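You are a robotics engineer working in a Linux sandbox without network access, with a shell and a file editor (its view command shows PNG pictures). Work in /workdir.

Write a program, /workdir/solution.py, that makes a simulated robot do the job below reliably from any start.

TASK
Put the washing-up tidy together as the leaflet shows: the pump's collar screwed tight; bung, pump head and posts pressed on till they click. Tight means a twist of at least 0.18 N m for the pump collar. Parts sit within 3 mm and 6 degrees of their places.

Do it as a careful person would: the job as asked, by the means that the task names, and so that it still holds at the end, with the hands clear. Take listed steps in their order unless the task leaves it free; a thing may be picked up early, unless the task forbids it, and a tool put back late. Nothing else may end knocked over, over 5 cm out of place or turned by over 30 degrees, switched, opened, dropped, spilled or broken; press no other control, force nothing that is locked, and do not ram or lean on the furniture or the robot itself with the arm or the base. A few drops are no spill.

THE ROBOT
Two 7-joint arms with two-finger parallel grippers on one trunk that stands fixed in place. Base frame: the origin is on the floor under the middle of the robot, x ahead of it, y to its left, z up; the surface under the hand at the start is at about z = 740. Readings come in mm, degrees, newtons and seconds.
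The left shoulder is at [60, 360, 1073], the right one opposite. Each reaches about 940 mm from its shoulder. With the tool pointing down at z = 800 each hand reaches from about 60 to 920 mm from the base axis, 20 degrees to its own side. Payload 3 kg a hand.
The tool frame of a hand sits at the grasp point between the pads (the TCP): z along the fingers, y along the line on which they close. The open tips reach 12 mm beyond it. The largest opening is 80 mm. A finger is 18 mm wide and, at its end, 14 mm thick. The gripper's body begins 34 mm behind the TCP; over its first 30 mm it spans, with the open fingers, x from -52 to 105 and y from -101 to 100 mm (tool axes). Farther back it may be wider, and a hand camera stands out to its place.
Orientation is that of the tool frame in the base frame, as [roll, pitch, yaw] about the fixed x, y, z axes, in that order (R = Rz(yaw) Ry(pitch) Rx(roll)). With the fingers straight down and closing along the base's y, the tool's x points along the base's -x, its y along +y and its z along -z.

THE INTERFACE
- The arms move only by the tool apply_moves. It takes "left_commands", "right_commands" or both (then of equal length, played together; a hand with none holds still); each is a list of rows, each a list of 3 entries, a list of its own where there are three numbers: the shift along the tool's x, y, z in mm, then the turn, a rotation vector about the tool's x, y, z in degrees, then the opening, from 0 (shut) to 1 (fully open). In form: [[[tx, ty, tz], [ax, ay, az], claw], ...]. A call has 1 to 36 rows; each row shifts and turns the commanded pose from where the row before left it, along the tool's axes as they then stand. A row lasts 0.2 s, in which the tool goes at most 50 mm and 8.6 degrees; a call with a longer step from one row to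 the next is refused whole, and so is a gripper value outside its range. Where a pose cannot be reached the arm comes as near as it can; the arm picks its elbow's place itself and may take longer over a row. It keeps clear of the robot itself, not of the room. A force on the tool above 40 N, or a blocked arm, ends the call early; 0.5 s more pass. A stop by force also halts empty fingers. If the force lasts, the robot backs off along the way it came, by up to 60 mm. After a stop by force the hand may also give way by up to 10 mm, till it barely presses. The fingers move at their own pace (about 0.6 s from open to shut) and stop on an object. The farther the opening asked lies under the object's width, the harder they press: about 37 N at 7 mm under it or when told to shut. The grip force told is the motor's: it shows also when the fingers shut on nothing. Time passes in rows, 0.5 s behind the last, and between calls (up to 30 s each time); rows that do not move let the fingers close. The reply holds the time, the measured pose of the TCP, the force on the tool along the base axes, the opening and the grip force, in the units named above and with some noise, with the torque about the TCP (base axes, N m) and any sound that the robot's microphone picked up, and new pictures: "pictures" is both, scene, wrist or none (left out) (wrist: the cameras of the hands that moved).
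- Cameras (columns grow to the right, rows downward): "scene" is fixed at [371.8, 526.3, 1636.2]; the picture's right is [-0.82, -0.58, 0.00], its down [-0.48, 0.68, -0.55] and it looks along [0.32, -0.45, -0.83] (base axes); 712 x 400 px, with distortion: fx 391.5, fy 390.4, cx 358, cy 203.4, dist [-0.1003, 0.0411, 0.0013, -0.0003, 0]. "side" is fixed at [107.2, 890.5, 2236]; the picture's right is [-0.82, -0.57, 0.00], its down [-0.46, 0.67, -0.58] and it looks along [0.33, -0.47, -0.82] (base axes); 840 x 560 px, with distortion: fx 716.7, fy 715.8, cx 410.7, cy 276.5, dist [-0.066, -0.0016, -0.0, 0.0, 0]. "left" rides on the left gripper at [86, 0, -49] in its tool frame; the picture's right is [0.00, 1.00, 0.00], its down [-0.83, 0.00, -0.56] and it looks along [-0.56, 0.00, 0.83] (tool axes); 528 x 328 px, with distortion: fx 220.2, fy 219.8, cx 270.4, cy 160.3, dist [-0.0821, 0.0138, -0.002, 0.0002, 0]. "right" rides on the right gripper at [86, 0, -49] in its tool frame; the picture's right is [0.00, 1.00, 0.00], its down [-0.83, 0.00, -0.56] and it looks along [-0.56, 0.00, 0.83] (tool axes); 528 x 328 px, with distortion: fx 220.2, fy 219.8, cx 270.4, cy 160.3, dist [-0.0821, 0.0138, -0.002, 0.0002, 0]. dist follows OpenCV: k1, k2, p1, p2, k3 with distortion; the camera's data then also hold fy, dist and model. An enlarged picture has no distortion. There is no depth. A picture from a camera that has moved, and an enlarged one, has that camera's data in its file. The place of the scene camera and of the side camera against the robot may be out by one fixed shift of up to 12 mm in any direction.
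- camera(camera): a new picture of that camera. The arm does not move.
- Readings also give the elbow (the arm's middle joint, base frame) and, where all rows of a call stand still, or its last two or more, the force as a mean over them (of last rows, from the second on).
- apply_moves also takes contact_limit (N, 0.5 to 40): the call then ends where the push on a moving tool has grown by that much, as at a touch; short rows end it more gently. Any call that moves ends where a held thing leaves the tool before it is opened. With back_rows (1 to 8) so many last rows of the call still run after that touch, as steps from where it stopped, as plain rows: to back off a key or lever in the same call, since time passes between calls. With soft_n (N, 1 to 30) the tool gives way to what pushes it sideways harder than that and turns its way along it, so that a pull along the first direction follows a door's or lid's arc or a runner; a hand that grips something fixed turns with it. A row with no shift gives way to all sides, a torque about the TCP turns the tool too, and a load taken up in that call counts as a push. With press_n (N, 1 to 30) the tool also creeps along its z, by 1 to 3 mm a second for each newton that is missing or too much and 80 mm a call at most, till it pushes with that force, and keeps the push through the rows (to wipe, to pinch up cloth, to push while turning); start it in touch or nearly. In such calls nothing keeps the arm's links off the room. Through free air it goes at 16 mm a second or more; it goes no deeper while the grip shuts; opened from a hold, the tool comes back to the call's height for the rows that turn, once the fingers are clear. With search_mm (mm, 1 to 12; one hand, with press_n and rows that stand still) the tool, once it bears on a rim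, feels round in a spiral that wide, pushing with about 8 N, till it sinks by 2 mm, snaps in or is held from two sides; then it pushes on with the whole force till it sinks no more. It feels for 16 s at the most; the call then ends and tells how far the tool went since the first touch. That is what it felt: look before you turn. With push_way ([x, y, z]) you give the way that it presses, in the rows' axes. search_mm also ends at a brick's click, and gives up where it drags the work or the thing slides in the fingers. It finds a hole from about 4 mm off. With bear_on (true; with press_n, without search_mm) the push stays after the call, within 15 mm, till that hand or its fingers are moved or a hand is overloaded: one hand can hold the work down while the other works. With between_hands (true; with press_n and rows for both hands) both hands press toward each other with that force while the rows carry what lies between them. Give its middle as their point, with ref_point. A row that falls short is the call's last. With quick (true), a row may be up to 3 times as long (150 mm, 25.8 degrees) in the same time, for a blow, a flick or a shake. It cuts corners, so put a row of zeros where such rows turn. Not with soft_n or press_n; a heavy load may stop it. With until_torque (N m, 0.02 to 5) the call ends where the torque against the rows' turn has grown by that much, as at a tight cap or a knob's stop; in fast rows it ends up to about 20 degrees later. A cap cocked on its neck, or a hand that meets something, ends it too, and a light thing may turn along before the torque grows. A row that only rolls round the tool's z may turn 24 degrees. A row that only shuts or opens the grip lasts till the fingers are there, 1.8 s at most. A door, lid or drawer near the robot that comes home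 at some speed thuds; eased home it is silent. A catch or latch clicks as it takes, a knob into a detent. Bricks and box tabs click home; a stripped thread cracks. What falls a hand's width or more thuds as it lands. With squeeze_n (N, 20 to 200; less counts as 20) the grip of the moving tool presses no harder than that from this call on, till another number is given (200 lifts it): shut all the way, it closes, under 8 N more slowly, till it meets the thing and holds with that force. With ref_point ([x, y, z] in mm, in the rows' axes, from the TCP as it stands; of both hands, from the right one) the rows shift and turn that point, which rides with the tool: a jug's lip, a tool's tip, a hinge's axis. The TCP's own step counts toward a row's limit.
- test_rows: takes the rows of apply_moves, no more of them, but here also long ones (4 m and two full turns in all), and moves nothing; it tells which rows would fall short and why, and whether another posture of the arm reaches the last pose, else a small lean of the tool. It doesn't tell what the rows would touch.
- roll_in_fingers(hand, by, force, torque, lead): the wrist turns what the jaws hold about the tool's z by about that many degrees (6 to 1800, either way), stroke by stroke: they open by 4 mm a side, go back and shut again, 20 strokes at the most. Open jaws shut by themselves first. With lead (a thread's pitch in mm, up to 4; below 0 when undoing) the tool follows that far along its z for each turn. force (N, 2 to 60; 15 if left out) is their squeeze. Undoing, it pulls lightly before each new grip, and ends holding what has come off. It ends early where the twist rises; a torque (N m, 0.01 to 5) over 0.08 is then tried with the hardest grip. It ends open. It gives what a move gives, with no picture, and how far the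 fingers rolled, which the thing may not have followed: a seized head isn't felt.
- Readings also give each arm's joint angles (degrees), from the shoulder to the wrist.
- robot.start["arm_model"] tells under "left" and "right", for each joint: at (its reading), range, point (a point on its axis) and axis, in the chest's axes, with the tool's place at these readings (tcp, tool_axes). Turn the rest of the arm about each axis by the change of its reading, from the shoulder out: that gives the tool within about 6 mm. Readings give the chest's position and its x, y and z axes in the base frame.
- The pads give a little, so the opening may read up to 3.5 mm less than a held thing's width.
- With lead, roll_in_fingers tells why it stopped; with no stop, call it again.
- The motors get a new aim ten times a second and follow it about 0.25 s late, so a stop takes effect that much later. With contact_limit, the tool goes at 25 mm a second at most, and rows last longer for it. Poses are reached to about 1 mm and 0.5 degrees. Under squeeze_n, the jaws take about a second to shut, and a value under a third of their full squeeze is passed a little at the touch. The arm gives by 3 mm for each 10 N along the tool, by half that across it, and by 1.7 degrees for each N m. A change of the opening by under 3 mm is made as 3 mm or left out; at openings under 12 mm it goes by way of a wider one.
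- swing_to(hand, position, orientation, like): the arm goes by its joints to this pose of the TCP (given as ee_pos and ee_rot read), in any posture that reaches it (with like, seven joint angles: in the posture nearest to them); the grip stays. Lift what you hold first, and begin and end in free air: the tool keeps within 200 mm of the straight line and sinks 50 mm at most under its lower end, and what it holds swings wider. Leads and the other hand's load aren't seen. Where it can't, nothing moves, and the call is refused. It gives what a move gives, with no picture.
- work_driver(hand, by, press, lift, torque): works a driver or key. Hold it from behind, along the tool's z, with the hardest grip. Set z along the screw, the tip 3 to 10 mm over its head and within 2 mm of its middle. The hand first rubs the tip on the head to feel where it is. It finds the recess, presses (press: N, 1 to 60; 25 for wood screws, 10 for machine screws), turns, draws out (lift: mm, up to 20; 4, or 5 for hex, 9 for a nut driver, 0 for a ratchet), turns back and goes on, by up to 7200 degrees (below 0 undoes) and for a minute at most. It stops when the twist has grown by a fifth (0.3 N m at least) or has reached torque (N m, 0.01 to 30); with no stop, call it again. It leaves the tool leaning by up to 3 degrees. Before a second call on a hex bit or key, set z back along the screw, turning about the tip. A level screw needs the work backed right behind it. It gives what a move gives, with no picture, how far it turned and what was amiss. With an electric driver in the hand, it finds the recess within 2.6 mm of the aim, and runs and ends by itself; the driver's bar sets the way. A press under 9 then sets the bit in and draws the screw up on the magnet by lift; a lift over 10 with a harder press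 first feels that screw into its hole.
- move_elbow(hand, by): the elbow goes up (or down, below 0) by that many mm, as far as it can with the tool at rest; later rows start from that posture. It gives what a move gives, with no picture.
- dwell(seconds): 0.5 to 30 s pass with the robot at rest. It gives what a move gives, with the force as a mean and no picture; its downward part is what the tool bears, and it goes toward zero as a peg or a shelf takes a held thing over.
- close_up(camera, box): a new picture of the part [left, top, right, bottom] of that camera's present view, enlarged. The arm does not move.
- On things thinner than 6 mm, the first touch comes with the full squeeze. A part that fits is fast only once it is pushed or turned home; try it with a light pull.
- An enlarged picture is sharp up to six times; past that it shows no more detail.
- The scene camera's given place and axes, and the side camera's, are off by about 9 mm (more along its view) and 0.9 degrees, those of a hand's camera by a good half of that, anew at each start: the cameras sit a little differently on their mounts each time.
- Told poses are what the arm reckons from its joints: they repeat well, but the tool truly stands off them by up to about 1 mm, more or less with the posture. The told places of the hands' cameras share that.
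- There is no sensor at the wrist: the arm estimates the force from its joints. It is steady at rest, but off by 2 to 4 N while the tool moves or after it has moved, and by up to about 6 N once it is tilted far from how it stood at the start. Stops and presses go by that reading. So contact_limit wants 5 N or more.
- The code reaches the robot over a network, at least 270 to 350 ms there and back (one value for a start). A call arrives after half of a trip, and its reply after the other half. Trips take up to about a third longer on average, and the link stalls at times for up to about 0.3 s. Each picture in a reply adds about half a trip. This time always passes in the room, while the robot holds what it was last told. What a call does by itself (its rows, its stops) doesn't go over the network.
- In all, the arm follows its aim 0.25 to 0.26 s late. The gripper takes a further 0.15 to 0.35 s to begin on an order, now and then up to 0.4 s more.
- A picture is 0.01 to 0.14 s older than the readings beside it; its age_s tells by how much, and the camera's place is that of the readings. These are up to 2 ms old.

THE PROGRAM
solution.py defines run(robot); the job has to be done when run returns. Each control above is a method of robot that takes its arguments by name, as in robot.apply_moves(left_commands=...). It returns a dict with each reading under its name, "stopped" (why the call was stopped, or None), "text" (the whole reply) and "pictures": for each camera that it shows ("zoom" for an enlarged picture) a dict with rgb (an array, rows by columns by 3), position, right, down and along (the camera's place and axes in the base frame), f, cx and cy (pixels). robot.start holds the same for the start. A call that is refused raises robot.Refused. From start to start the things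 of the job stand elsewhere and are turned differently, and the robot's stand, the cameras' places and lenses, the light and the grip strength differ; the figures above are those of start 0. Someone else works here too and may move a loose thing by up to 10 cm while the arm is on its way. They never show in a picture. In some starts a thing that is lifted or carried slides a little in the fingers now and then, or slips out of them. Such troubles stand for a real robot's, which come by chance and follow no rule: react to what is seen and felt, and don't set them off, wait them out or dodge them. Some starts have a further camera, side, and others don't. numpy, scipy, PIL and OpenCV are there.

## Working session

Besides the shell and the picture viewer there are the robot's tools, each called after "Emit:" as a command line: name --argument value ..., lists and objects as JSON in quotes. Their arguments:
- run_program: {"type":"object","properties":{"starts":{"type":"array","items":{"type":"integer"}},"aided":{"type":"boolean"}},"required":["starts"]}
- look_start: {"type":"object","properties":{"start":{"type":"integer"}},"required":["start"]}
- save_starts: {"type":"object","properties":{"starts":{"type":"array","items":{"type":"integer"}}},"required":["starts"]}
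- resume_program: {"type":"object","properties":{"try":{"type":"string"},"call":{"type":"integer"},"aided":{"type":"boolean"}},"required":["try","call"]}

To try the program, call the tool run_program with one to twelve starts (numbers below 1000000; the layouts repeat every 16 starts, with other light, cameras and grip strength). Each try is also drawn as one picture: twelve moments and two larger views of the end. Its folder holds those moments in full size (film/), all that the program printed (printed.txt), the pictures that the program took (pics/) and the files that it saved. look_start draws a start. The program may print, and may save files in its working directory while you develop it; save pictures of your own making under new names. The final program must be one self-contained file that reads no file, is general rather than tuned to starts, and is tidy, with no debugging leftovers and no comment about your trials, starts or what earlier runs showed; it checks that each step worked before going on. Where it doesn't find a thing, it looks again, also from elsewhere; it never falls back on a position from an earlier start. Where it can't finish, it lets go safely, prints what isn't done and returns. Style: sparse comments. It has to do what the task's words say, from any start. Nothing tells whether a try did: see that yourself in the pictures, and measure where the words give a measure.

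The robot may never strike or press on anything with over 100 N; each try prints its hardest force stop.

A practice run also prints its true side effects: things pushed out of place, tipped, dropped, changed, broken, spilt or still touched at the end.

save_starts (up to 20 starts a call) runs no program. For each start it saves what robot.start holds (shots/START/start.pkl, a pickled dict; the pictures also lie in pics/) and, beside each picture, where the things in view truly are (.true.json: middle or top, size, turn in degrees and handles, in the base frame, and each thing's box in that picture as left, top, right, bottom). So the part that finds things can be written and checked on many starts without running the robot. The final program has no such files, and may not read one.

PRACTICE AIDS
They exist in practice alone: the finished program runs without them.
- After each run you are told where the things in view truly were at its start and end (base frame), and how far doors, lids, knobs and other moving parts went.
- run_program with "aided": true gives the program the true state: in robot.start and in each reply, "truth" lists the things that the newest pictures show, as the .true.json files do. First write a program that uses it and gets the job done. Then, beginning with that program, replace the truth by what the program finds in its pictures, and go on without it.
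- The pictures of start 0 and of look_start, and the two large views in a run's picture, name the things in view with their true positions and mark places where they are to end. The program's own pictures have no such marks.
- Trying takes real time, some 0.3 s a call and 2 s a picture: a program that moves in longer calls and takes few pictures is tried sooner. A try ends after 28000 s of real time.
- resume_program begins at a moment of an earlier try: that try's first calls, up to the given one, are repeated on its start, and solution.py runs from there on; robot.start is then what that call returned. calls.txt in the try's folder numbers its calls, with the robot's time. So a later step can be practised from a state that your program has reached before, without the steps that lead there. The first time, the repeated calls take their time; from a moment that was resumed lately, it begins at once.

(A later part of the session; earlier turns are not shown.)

Emit:
run_program --starts '[0,8]' --aided true

```text
start 0: the program ran to its end; ended at 22 s after 13 calls; force stops 0; side effects: none; picture: runs/006_start0/film.png
truly, at the start (base frame, mm): tidy base middle [735.0, 61.0, 758.0], turned -176.0 degrees; square soap flask middle [853.0, 253.0, 788.0], turned -67.0 degrees; pump tube middle [827.0, 386.0, 809.0], turned -100.0 degrees; sponge divider middle [730.0, -200.0, 777.0], turned -98.0 degrees; sponge divider middle [718.0, -279.0, 777.0], turned -98.0 degrees; brush holder middle [821.0, -193.0, 784.0], turned -98.0 degrees; bamboo bar middle [725.0, -43.0, 746.0], turned 2.0 degrees; pump collar middle [731.0, 508.0, 754.0], turned 165.0 degrees; pump head middle [708.0, 452.0, 759.0], turned -100.0 degrees; drain bung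 middle [772.0, 405.0, 754.0], turned -176.0 degrees; rail post middle [828.0, -285.0, 827.0], turned -98.0 degrees; rail post middle [820.0, -340.0, 827.0], turned -98.0 degrees; rail insert middle [739.0, -242.0, 749.0], turned -98.0 degrees
truly, at the end (base frame, mm): tidy base middle [523.0, 0.0, 763.0], turned 120.0 degrees; square soap flask middle [853.0, 253.0, 788.0], turned -67.0 degrees; pump tube middle [827.0, 386.0, 809.0], turned -100.0 degrees; sponge divider middle [730.0, -200.0, 777.0], turned -98.0 degrees; sponge divider middle [718.0, -279.0, 777.0], turned -98.0 degrees; brush holder middle [821.0, -193.0, 784.0], turned -98.0 degrees; bamboo bar middle [725.0, -43.0, 746.0], turned 2.0 degrees; pump collar middle [731.0, 508.0, 754.0], turned 165.0 degrees; pump head middle [708.0, 452.0, 759.0], turned -100.0 degrees; drain bung middle [772.0, 405.0, 754.0], turned -176.0 degrees; rail post middle [828.0, -285.0, 827.0], turned -98.0 degrees; rail post middle [820.0, -340.0, 827.0], turned -98.0 degrees; rail insert middle [739.0, -242.0, 749.0], turned -98.0 degrees
left -> [708.5  71.5 900. ] err [ 0.3  0.  -0.3] [ 0.1 -0.1  0. ] None [15.4, 39.5, 10.8, 87.1, -8.6, 54.1, 32.8]
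left -> [708.5  71.5 772. ] err [-0.7 -0.5 -0.1] [0. 0. 0.] None [16.9, 52.2, 8.6, 85.1, -10.1, 43.4, 33.7]
   at [707.8, 71.0, 771.9] [179.9, 0.1, -176.0] F [-0.3, -1.6, 0.6] T [0.2, -0.02, -0.03] w 80.0 0.0 None {}
   grip [707.5, 71.0, 771.8] [179.9, 0.1, -176.0] F [-0.4, -1.1, 1.0] T [0.31, 0.15, -0.04] w 69.2 37.0 None {}
left -> [707.5  71.  790. ] err [0.5 0.3 0. ] [ 0.1  0.3 -0. ] None [16.7, 50.2, 8.9, 85.7, -9.8, 45.1, 33.4]
   weight [708.0, 71.3, 790.1] [179.8, -0.2, -176.0] F [-1.7, -1.3, -6.0] T [0.23, 0.09, -0.1] w 69.2 37.0 None {}
   truth [('tidy base', [735.0, 61.0, 776.0], -176.0, 0)]
left -> [560. 100. 790.] err [-0.2  0.2 -0.9] [-0.  -0.   0.1] None [17.5, 30.9, 9.2, 122.9, -10.4, 27.1, 38.8]
left -> [520.  30. 790.] err [ 0.2 -0.4  0.3] [-0.3 -0.2  0.3] None [12.4, 33.1, 21.6, 121.9, -24.3, 28.7, -7.5]
   truth [('tidy base', [523.0, 0.0, 777.0], 120.0, 0)]
   down [520.5, 29.9, 780.4] [179.8, 0.2, 119.7] F [0.3, 0.0, -3.8] T [0.05, 0.04, 0.02] w 69.2 37.2 stopped in row 6 (left hand): the force on the tool changed by as much as was asked; the commanded pose now lies on the row's line, as far along as the tool got {'stopped in row 6 (left hand)': "the force on the tool changed by as much as was asked; the commanded pose now lies on the row's line, as far along as the tool got"}
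   grip [520.3, 29.2, 780.6] [179.8, 0.3, 119.7] F [0.8, 0.4, 1.1] T [-0.03, -0.02, -0.11] w 80.0 0.0 None {}
left -> [520.3  29.2 950. ] err [-0.5  0.7 -0.3] [0. 0. 0.] None [5.3, 13.6, 31.1, 122.5, -9.8, 45.8, -17.8]
   truth [('tidy base', [523.0, 0.0, 763.0], 120.0, 5)]

start 8: the program crashed; ended at 497 s after 248 calls; force stops 6, the hardest at 55 N; side effects: none; picture: runs/006_start8/film.png
truly, at the start (base frame, mm): tidy base middle [596.0, -48.0, 758.0], turned -3.0 degrees; square soap flask middle [854.0, 213.0, 788.0], turned 6.0 degrees; pump tube middle [713.0, 250.0, 809.0], turned -92.0 degrees; sponge divider middle [603.0, -354.0, 777.0], turned -82.0 degrees; sponge divider middle [614.0, -433.0, 777.0], turned -82.0 degrees; brush holder middle [697.0, -180.0, 779.0], turned -118.0 degrees; bamboo bar middle [466.0, -253.0, 746.0], turned 18.0 degrees; pump collar middle [616.0, 344.0, 754.0], turned 6.0 degrees; pump head middle [644.0, 227.0, 759.0], turned 4.0 degrees; drain bung middle [608.0, 235.0, 759.0], turned -92.0 degrees; rail post middle [722.0, -409.0, 827.0], turned -82.0 degrees; rail post middle [729.0, -463.0, 827.0], turned -82.0 degrees; rail insert middle [624.0, -392.0, 749.0], turned -82.0 degrees; pump insert middle [639.0, 303.0, 785.0], turned -92.0 degrees
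truly, at the end (base frame, mm): tidy base middle [502.0, -105.0, 758.0], turned -102.0 degrees; square soap flask middle [926.0, 223.0, 768.0], turned -170.0 degrees; pump tube middle [552.0, -40.0, 765.0], turned 176.0 degrees; sponge divider middle [657.0, -378.0, 777.0], turned -89.0 degrees; sponge divider middle [659.0, -458.0, 777.0], turned -89.0 degrees; brush holder middle [683.0, -77.0, 779.0], turned -126.0 degrees; bamboo bar middle [539.0, -280.0, 746.0], turned 75.0 degrees; pump collar middle [622.0, 268.0, 762.0], turned 152.0 degrees; pump head middle [644.0, 225.0, 759.0], turned 2.0 degrees; drain bung middle [490.0, -103.0, 767.0], turned 169.0 degrees; rail post middle [769.0, -443.0, 827.0], turned -96.0 degrees; rail post middle [770.0, -499.0, 827.0], turned -87.0 degrees; pump insert middle [639.0, 302.0, 785.0], turned -92.0 degrees
 0.2 0. ] None [12.9, 39.6, 20.9, 75.9, -14.3, 66.8, 34.9]
   truth [('rail post', [769.0, -443.0, 827.0], -96.0, 0), ('rail post', [770.0, -499.0, 827.0], -87.0, 0)]
right -> [ 466. -253. 1000.] err [0.  0.1 0.3] [-0.1  0.1  0.1] None [-6.5, -17.6, 21.3, 147.7, 8.3, 49.1, -9.7]
right -> [ 466. -253.  784.] err [-0.3  0.   0.3] [-0.   0.1 -0. ] None [-3.3, 18.1, 14.0, 150.2, -19.9, 13.1, 11.3]
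right -> [ 466. -253.  754.] err [ 0.3 -0.3 17.5] [0.1 0.  0.1] stopped in row 2 (right hand): the force on the tool passed its limit at 55 N (the readings are from after the stop); the commanded pose is now the measured one [-1.7, 20.6, 11.9, 149.5, -21.7, 11.3, 12.5]
   grip [466.1, -253.3, 770.2] [-180.0, -0.1, -161.8] F [0.2, 0.5, 0.8] T [0.11, 0.04, -0.08] w 0.0 25.8 None {'stops so far': '6, the hardest at 55 N'}
right -> [ 466.1 -253.3 1000. ] err [-0.5  0.3  0.3] [0. 0. 0.] None [-8.3, -17.9, 23.2, 147.8, 9.1, 49.2, -10.3]
   held [465.7, -253.1, 1000.3] [-180.0, -0.1, -161.8] F [-0.8, -0.1, -0.7] T [0.13, -0.11, -0.14] w 0.0 25.7 None {'stops so far': '6, the hardest at 55 N'}
right -> [ 450.  -60. 1000.] err [-0.1  0.5 -0.2] [-0.3  0.  -0.1] None [-3.0, -5.4, 40.4, 134.7, 4.3, 49.7, 34.6]
left -> [ 450.   70. 1010.] err [-0.4 -0.3  0.6] [ 0.2  0.1 -0.1] None [-71.3, 80.7, 90.7, 147.3, -65.0, 35.2, -25.4]
Traceback (most recent call last):
  File "solution.py", line 130, in run
    pick(Rr,np.array([466,-253,754.]),Rz(18)@D,40); show('bar',Rr,D,[7],[1.2])
                                                    ~~~~^^^^^^^^^^^^^^^^^^^^^^
  File "solution.py", line 90, in show
    if i==0: z(f'{name}_h{j}',h,[450,s*60,1000-d],k*.6)
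             ~^^^^^^^^^^^^^^^^^^^^^^^^^^^^^^^^^^^^^^^^^
  File "solution.py", line 68, in z
    x.zoom(n,h,P,k); x.shots[n].update(hand=h,tool=x.pose(h),w=x.r[h+'_grip_width'],tools={a:x.pose(a) for a in G},ws={a:x.r[a+'_grip_width'] for a in G})
    ~~~~~~^^^^^^^^^
  File "solution.py", line 37, in zoom
    r=s.robot.close_up(camera=cam,box=[u-W/k/2,v-H/k/2,u+W/k/2,v+H/k/2])
Refused: -205.33333333333337 is not a number from 0 to 528
```

```bash
cd /workdir; grep -v "None \[" runs/006_start8/printed.txt | sed "s/{'stopped in row.*//; s/the commanded pose.*//; s/the force on the tool/F/" | cut -c1-200 | head -100; grep "\->" runs/006_start8/printed.txt | awk '{s=$0; sub(/.*err/,"",s); gsub(/[\[\]]/," ",s); split(s,a," "); m=0; for(i=1;i<=6;i++){v=a[i]<0?-a[i]:a[i]; if(v>m)m=v}; if(m>2)print}' | cut -c1-220
```

```text
   grip [854.8, 213.1, 810.4] [179.8, 14.9, -174.3] F [-1.5, 0.9, 0.8] T [-0.14, -0.1, 0.06] w 56.0 33.7 None {}
left -> [ 854.8  213.1 1000. ] err [ -0.4   0.3 -52.1] [-0.1 -0.  -0. ] stopped in row 4 (left hand): the held thing left the tool; 
   held [854.5, 213.3, 947.8] [179.9, 15.0, -174.3] F [-0.5, 0.2, 2.8] T [-0.16, 0.21, 0.06] w 0.0 25.2 None {}
   down [505.9, -55.5, 815.5] [-179.9, 14.9, 176.7] F [-0.7, 0.2, 2.7] T [-0.05, -0.02, 0.12] w 0.0 24.8 None {}
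   press5 [506.1, -55.5, 812.4] [-179.9, 14.9, 176.7] F [-1.2, 0.5, 2.4] T [-0.13, -0.02, 0.08] w 0.0 24.4 None {}
   grip [506.1, -55.5, 812.3] [-179.9, 14.9, 176.7] F [-1.2, 0.5, 2.4] T [-0.14, -0.02, 0.08] w 75.4 0.2 None {}
   truth [('square soap flask', [926.0, 223.0, 768.0], -170.0, 90)]
   grip [607.3, 235.0, 768.4] [179.9, 0.0, 179.8] F [-0.6, 1.4, 0.3] T [-0.18, -0.01, 0.02] w 13.0 34.2 None {}
   held [607.6, 234.9, 1000.2] [179.9, 0.0, 179.7] F [-0.9, 0.2, 0.9] T [-0.08, -0.03, -0.1] w 13.0 34.1 None {}
   down [595.2, -60.3, 783.4] [179.8, 0.0, -179.9] F [-3.0, 0.7, 2.6] T [-0.01, -0.25, -0.01] w 13.6 33.8 stopped in row 4 (left hand): F changed by as much as was asked; 
   press5 [595.3, -60.4, 782.2] [179.9, 0.0, -179.9] F [-3.4, 1.0, 5.3] T [-0.07, -0.19, 0.06] w 13.6 34.6 None {}
   press10 [595.4, -60.4, 781.7] [179.9, 0.0, -179.9] F [-5.3, 2.6, 9.9] T [-0.04, -0.16, 0.05] w 13.6 33.4 None {}
   press15 [595.4, -60.5, 779.8] [179.8, 0.0, -179.9] F [-6.2, 4.1, 14.2] T [0.01, -0.09, 0.03] w 13.6 33.8 None {}
   press20 [595.5, -60.6, 776.1] [179.9, 0.1, -179.9] F [-8.2, 5.4, 19.4] T [0.03, -0.03, 0.03] w 13.6 33.5 None {'heard': 'snap'}
   press25 [595.5, -60.7, 776.1] [179.9, 0.2, -179.9] F [-10.5, 7.3, 25.3] T [0.05, -0.01, 0.03] w 13.6 33.6 None {}
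   grip [595.5, -60.5, 776.1] [179.8, 0.0, -179.9] F [-1.6, -0.2, 2.4] T [-0.04, -0.07, -0.02] w 25.6 0.0 None {}
   truth [('drain bung', [596.0, -60.0, 767.0], -92.0, 0)]
   grip [713.3, 249.5, 849.0] [179.9, 0.0, -179.9] F [-0.2, 0.3, 1.4] T [-0.09, 0.01, 0.03] w 14.0 34.5 None {}
   held [713.4, 249.8, 999.8] [179.9, 0.0, -179.9] F [-1.3, 0.8, 0.6] T [-0.12, -0.17, 0.06] w 14.0 33.9 None {}
   down [506.2, -57.2, 853.1] [-180.0, 0.1, -179.9] F [0.1, 1.3, 2.0] T [-0.14, 0.21, 0.03] w 14.0 33.8 stopped in row 25 (left hand): F changed by as much as was asked; 
   press5 [505.9, -57.0, 853.1] [179.9, 0.1, -179.9] F [-0.5, 1.8, 6.1] T [-0.09, 0.19, 0.04] w 14.0 34.1 None {}
   grip [505.8, -56.9, 853.1] [-180.0, 0.1, -179.9] F [0.1, 1.4, 1.3] T [-0.17, 0.13, 0.04] w 40.0 0.0 None {}
   truth [('pump tube', [527.0, -11.0, 768.0], -105.0, 94)]
   grip [616.3, 344.3, 759.2] [-179.7, 0.0, -179.9] F [-1.7, 0.8, 1.8] T [-0.16, -0.07, 0.09] w 35.0 33.8 None {}
   held [616.2, 343.3, 999.3] [-179.7, 0.0, -179.9] F [-0.5, 0.4, 0.8] T [-0.07, 0.03, 0.12] w 35.0 33.5 None {}
left -> [ 450.   60. 1000.] err [101.3 174.   -1.2] [ 0.  -0.2  0.2] stopped in row 4 (left hand): the held thing left the tool; 
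   down [505.1, -55.8, 842.1] [-179.7, -0.1, 179.9] F [-0.7, 0.6, 1.8] T [-0.16, 0.1, 0.18] w 0.0 23.3 None {}
   press5 [505.2, -55.5, 835.9] [-179.7, -0.1, 179.9] F [-1.6, 0.6, 1.0] T [-0.16, -0.16, 0.05] w 0.0 23.0 None {}
   turn [505.2, -55.4, 825.6] [179.8, 0.0, 59.8] F [-1.6, 0.7, 0.5] T [-0.17, -0.06, 0.03] w 0.0 23.2 None {}
   back [505.4, -55.6, 825.1] [-179.8, -0.2, 179.9] F [-1.1, 0.1, 1.1] T [-0.09, -0.06, 0.0] w 0.0 24.4 None {}
   turn [505.4, -55.3, 812.2] [-179.7, 0.3, 59.9] F [-0.8, 0.4, 0.7] T [-0.06, -0.04, -0.01] w 0.0 24.6 None {}
   back [505.5, -55.5, 812.3] [-179.7, -0.1, -179.9] F [-1.7, -0.1, 1.0] T [-0.15, -0.13, -0.02] w 0.0 26.7 None {}
   turn [505.2, -55.4, 799.6] [-179.9, -0.1, 59.7] F [-0.4, 0.7, 1.6] T [-0.2, 0.17, -0.05] w 0.0 26.4 None {}
   back [505.2, -56.3, 799.5] [-179.8, -0.3, -179.9] F [-0.4, 1.1, 0.7] T [-0.13, -0.01, 0.0] w 0.0 26.4 None {}
   turn [505.3, -55.7, 787.6] [-179.9, 0.0, 59.6] F [-0.6, 1.4, 2.0] T [-0.17, 0.02, 0.08] w 0.0 26.5 None {}
   back [505.1, -55.6, 787.9] [-179.7, -0.3, -179.8] F [-0.3, 1.0, 0.6] T [-0.12, 0.14, -0.02] w 0.0 24.1 None {}
   turn [505.3, -56.2, 773.7] [-179.8, 0.3, 59.8] F [-0.8, 0.5, 1.3] T [-0.11, -0.05, -0.02] w 0.0 24.6 None {}
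   back [505.6, -55.9, 773.8] [179.9, -0.2, 180.0] F [-1.1, 1.0, 1.1] T [-0.11, -0.06, 0.06] w 0.0 26.1 None {}
   turn [505.5, -55.1, 765.2] [-180.0, 0.0, 59.8] F [-1.6, 2.1, 6.3] T [-0.1, 0.14, 0.02] w 0.0 26.8 None {}
   back [506.1, -55.3, 768.0] [179.9, 0.1, 64.1] F [-1.1, -0.3, 0.9] T [-0.03, -0.08, 0.11] w 29.8 0.1 stopped in row 5 (left hand): F passed its limit at 40 N (the readings are from after the stop); 
   turn [505.4, -56.9, 765.2] [180.0, -0.3, -56.1] F [-3.4, 0.8, 7.9] T [-0.12, 0.02, 0.07] w 0.0 26.4 None {'stops so far': '1, the hardest at 40 N'}
   back [507.5, -56.9, 769.6] [179.8, 0.0, 32.1] F [-4.1, 2.7, 2.5] T [-0.16, -0.13, -0.33] w 38.8 0.1 stopped in row 9 (left hand): F passed its limit at 40 N (the readings are from after the stop); 
   turn [508.7, -57.2, 765.1] [180.0, -0.2, -87.6] F [-3.7, 0.1, 4.2] T [-0.12, -0.17, 0.06] w 0.0 26.7 None {'stops so far': '2, the hardest at 40 N'}
   back [508.1, -56.6, 765.3] [179.8, -0.1, 32.5] F [-2.0, 2.9, 6.1] T [-0.13, 0.1, 0.04] w 0.0 26.4 None {'stops so far': '2, the hardest at 40 N'}
   turn [508.0, -57.3, 765.3] [180.0, -0.2, -87.7] F [-3.7, -0.9, 3.7] T [-0.1, -0.09, -0.09] w 0.0 27.0 None {'stops so far': '2, the hardest at 40 N'}
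   back [506.6, -58.2, 769.7] [179.9, -0.2, -68.4] F [-3.1, 4.1, 4.0] T [-0.08, 0.27, -0.58] w 36.0 0.0 stopped in row 6 (left hand): F passed its limit at 40 N (the readings are from after the stop);
   turn [505.9, -58.3, 765.5] [179.9, 0.2, -113.1] F [-0.8, 0.5, 2.3] T [0.0, 0.0, 0.11] w 10.1 0.2 stopped in row 6 (left hand): F passed its limit at 40 N (the readings are from after the stop); 
   tight [505.8, -59.1, 765.4] [179.8, -0.2, -113.0] F [-1.4, 0.0, 0.9] T [-0.08, -0.08, 0.0] w 0.0 0.2 None {'stops so far': '4, the hardest at 40 N'}
   grip [505.6, -59.2, 766.4] [-179.9, -0.1, -112.9] F [-1.5, -0.5, 3.3] T [-0.01, -0.02, 0.09] w 22.0 0.0 None {'stops so far': '4, the hardest at 40 N'}
   truth [('tidy base', [497.0, -145.0, 981.0], -104.0, 3), ('square soap flask', [926.0, 223.0, 768.0], -170.0, 90), ('pump collar', [622.0, 268.0, 762.0], 152.0, 90)]
   grip [513.2, -41.6, 986.3] [179.7, 0.0, -112.7] F [-1.7, 0.0, 0.5] T [-0.14, -0.14, 0.13] w 0.0 23.4 None {'heard': 'thud', 'stops so far': '4, the hardest at 40 N'}
   held [513.3, -41.5, 999.6] [179.7, 0.0, -112.7] F [-1.2, -0.3, -1.4] T [-0.01, -0.1, -0.12] w 0.0 24.2 None {'stops so far': '4, the hardest at 40 N'}
right -> [ 450.  -70. 1010.] err [  2.6 -17.2  -0.5] [ 0.6  0.7 -4.8] stopped in row 14 (left hand): F passed its limit at 47 N (the readings are from after the stop) (hand on the other arm); 
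   down [505.3, -55.7, 888.9] [-179.9, 0.1, 86.9] F [-2.8, 0.8, 1.3] T [-0.12, -0.21, 0.06] w 0.0 23.8 None {'stops so far': '5, the hardest at 47 N'}
   press5 [505.7, -55.5, 883.6] [-179.9, 0.1, 86.9] F [-2.7, 1.1, 1.7] T [-0.24, -0.18, 0.11] w 0.0 23.7 None {'stops so far': '5, the hardest at 47 N'}
   press10 [506.0, -55.3, 871.5] [-179.9, 0.1, 86.9] F [-1.3, 0.6, 2.4] T [0.02, -0.07, 0.15] w 0.0 23.8 None {'stops so far': '5, the hardest at 47 N'}
   press15 [505.6, -55.7, 852.6] [-179.9, 0.1, 86.9] F [-1.3, 0.4, 1.6] T [0.07, -0.12, 0.05] w 0.0 23.8 None {'stops so far': '5, the hardest at 47 N'}
   press20 [505.8, -55.5, 826.2] [-179.9, 0.1, 86.9] F [-0.4, 1.0, 1.5] T [-0.07, 0.13, 0.12] w 0.0 24.5 None {'stops so far': '5, the hardest at 47 N'}
   press25 [505.8, -55.2, 795.4] [-179.9, 0.1, 86.9] F [-0.5, 0.5, 1.9] T [-0.13, -0.02, -0.02] w 0.0 24.3 None {'stops so far': '5, the hardest at 47 N'}
   grip [505.8, -55.1, 795.5] [-179.9, 0.1, 86.9] F [-0.5, 0.5, 2.0] T [-0.13, -0.02, -0.02] w 43.7 0.1 None {'stops so far': '5, the hardest at 47 N'}
   truth [('pump head', [644.0, 225.0, 759.0], 2.0, 0)]
   grip [603.7, -353.9, 804.9] [-179.8, 0.1, -172.4] F [-0.3, 0.9, 0.5] T [0.05, 0.04, -0.11] w 0.0 26.8 None {'stops so far': '5, the hardest at 47 N'}
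   held [603.5, -353.8, 999.8] [-179.7, 0.1, -172.4] F [-0.5, 1.2, 0.5] T [0.0, -0.17, 0.0] w 0.0 27.1 None {'stops so far': '5, the hardest at 47 N'}
   down [603.0, -354.6, 800.9] [179.9, -0.1, -172.4] F [-0.2, 1.6, 1.1] T [0.1, 0.06, 0.05] w 0.0 26.9 None {'stops so far': '5, the hardest at 47 N'}
   grip [602.9, -354.7, 800.5] [179.9, -0.1, -172.4] F [0.0, 1.5, 0.7] T [0.08, 0.1, 0.03] w 36.0 0.1 None {'stops so far': '5, the hardest at 47 N'}
   grip [697.1, -179.7, 810.9] [-179.9, -0.1, -179.8] F [-0.3, 0.2, 0.1] T [0.01, -0.06, 0.07] w 51.5 34.4 None {'stops so far': '5, the hardest at 47 N'}
   held [696.7, -180.1, 999.3] [-179.9, -0.1, -179.8] F [0.7, -0.1, 0.2] T [0.06, 0.17, -0.1] w 51.5 33.6 None {'stops so far': '5, the hardest at 47 N'}
   down [685.5, -65.4, 816.9] [-180.0, 0.1, 180.0] F [-0.9, 0.8, -0.9] T [-0.08, 0.01, -0.23] w 51.5 33.7 None {'stops so far': '5, the hardest at 47 N'}
   press5 [686.1, -65.3, 810.8] [-179.9, 0.1, 180.0] F [-0.7, 0.2, 5.0] T [-0.05, 0.26, -0.09] w 51.5 34.1 None {'stops so far': '5, the hardest at 47 N'}
   grip [686.1, -65.3, 810.9] [-180.0, 0.1, 180.0] F [0.5, 0.6, -0.4] T [0.05, 0.16, -0.05] w 69.5 0.1 None {'stops so far': '5, the hardest at 47 N'}
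   truth [('brush holder', [686.0, -65.0, 779.0], -118.0, 0)]
   grip [722.2, -409.2, 884.8] [179.8, 0.3, -82.2] F [-0.2, 1.4, 0.1] T [-0.08, 0.03, -0.19] w 0.0 26.2 None {'stops so far': '5, the hardest at 47 N'}
   held [722.5, -408.9, 1020.1] [179.8, 0.3, -82.2] F [-0.6, 0.7, -0.2] T [-0.02, 0.04, 0.04] w 0.0 26.6 None {'stops so far': '5, the hardest at 47 N'}
   down [706.0, -10.3, 884.7] [179.7, 0.1, -179.8] F [0.5, 0.7, -0.3] T [0.14, 0.15, -0.07] w 0.0 26.5 None {'stops so far': '5, the hardest at 47 N'}
   press5 [706.0, -10.3, 870.8] [179.7, 0.0, -179.8] F [0.5, 0.0, 1.1] T [0.14, 0.12, -0.05] w 0.0 26.6 None {'stops so far': '5, the hardest at 47 N'}
   press10 [705.8, -11.0, 847.8] [179.7, 0.1, -179.8] F [-0.5, 0.4, 1.1] T [0.01, -0.07, 0.01] w 0.0 26.1 None {'stops so far': '5, the hardest at 47 N'}
   press15 [706.4, -10.7, 813.8] [179.7, 0.1, -179.8] F [0.9, -0.2, -0.6] T [0.17, 0.07, 0.0] w 0.0 26.5 None {'stops so far': '5, the hardest at 47 N'}
   press20 [707.1, -11.0, 783.7] [-179.8, 0.3, -179.8] F [-0.4, -0.9, 6.8] T [-0.31, -0.03, -0.06] w 0.0 26.2 None {'stops so far': '5, the hardest at 47 N'}
   press25 [709.0, -9.6, 782.7] [-178.6, 0.5, -179.9] F [-2.8, -2.3, 24.4] T [-0.92, 0.16, -0.09] w 0.0 26.1 None {'stops so far': '5, the hardest at 47 N'}
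   grip [709.2, -9.5, 782.6] [-178.3, 0.4, -179.9] F [0.9, 1.1, 1.4] T [0.08, 0.06, 0.01] w 35.9 0.0 None {'stops so far': '5, the hardest at 47 N'}
   truth [('rail post', [769.0, -443.0, 827.0], -96.0, 0), ('rail post', [770.0, -499.0, 827.0], -87.0, 0)]
right -> [ 466. -253.  754.] err [ 0.3 -0.3 17.5] [0.1 0.  0.1] stopped in row 2 (right hand): F passed its limit at 55 N (the readings are from after the stop); 
   grip [466.1, -253.3, 770.2] [-180.0, -0.1, -161.8] F [0.2, 0.5, 0.8] T [0.11, 0.04, -0.08] w 0.0 25.8 None {'stops so far': '6, the hardest at 55 N'}
   held [465.7, -253.1, 1000.3] [-180.0, -0.1, -161.8] F [-0.8, -0.1, -0.7] T [0.13, -0.11, -0.14] w 0.0 25.7 None {'stops so far': '6, the hardest at 55 N'}
Traceback (most recent call last):
  File "solution.py", line 130, in run
    pick(Rr,np.array([466,-253,754.]),Rz(18)@D,40); show('bar',Rr,D,[7],[1.2])
                                                    ~~~~^^^^^^^^^^^^^^^^^^^^^^
  File "solution.py", line 90, in show
    if i==0: z(f'{name}_h{j}',h,[450,s*60,1000-d],k*.6)
             ~^^^^^^^^^^^^^^^^^^^^^^^^^^^^^^^^^^^^^^^^^
  File "solution.py", line 68, in z
    x.zoom(n,h,P,k); x.shots[n].update(hand=h,tool=x.pose(h),w=x.r[h+'_grip_width'],tools={a:x.pose(a) for a in G},ws={a:x.r[a+'_grip_width'] for a in G})
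    ~~~~~~^^^^^^^^^
  File "solution.py", line 37, in zoom
    r=s.robot.close_up(camera=cam,box=[u-W/k/2,v-H/k/2,u+W/k/2,v+H/k/2])
left -> [ 854.8  213.1 1000. ] err [ -0.4   0.3 -52.1] [-0.1 -0.  -0. ] stopped in row 4 (left hand): the held thing left the tool; the commanded pose is now the measured one [13.5, 48.3, -3.6, 67.9, -2.3, 49.7, 18.5]
left -> [ 595.5  -60.5 1000. ] err [-0.9 -0.3 -9.9] [-0.1 -0.1 -0. ] None [33.5, 27.4, 5.7, 92.4, -3.2, 60.4, 40.2]
left -> [ 615.6  344.3 1000. ] err [ 0.2  0.7 -2.4] [-0.4  0.1  0.1] None [6.4, 6.2, -5.0, 122.2, 1.2, 51.7, 0.8]
left -> [ 450.   60. 1000.] err [101.3 174.   -1.2] [ 0.  -0.2  0.2] stopped in row 4 (left hand): the held thing left the tool; the commanded pose is now the measured one [12.5, -1.8, 1.9, 132.2, 0.0, 49.4, 14.6]
left -> [ 505.6  -59.2 1000. ] err [ 1.5 -0.5 -3.6] [ 1.2  0.3 -0.5] None [-19.5, 84.8, 102.7, 102.6, -81.8, 102.2, -208.9]
left -> [ 643.   239.6 1000. ] err [-135.5 -298.1   -3.4] [ 1.000e-01 -1.000e+00  1.522e+02] None [-17.4, 93.9, 108.8, 103.0, -89.8, 109.9, -208.9]
left -> [643.  239.6 799. ] err [-132.2 -288.8  191.2] [-0.2  0.2  0.8] None [-17.7, 98.6, 111.2, 104.4, -93.4, 113.1, -208.7]
left -> [643.  239.6 769. ] err [-129.4 -280.4  215.9] [0.2 0.  0.3] None [-20.6, 94.4, 107.6, 105.2, -89.7, 108.9, -208.7]
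left -> [ 450.   60. 1000.] err [  62.6 -100.7   -0.2] [ 4.000e-01 -1.000e-01  1.533e+02] None [-20.9, 92.5, 108.0, 104.9, -87.4, 108.2, -208.7]
right -> [ 450.  -70. 1010.] err [  2.6 -17.2  -0.5] [ 0.6  0.7 -4.8] stopped in row 14 (left hand): the force on the tool passed its limit at 47 N (the readings are from after the stop) (hand on the other arm); the comm
left -> [ 450.   60. 1000.] err [-2.3 -2.9  1.2] [ 0.5 -0.6 -0.4] None [-44.9, 77.2, 104.3, 128.4, -71.8, 93.4, -90.9]
right -> [ 722.2 -408.9 1020. ] err [-1.1 -0.2 -2.1] [ 0.3  0.2 -0.2] None [-17.1, 23.4, 14.9, 95.2, -6.4, 62.5, -98.1]
right -> [ 709.2   -9.5 1000. ] err [ -2.2  -8.3 -15.4] [1.9 0.2 0. ] None [12.9, 39.6, 20.9, 75.9, -14.3, 66.8, 34.9]
right -> [ 466. -253.  754.] err [ 0.3 -0.3 17.5] [0.1 0.  0.1] stopped in row 2 (right hand): the force on the tool passed its limit at 55 N (the readings are from after the stop); the commanded pose is now the measured
```

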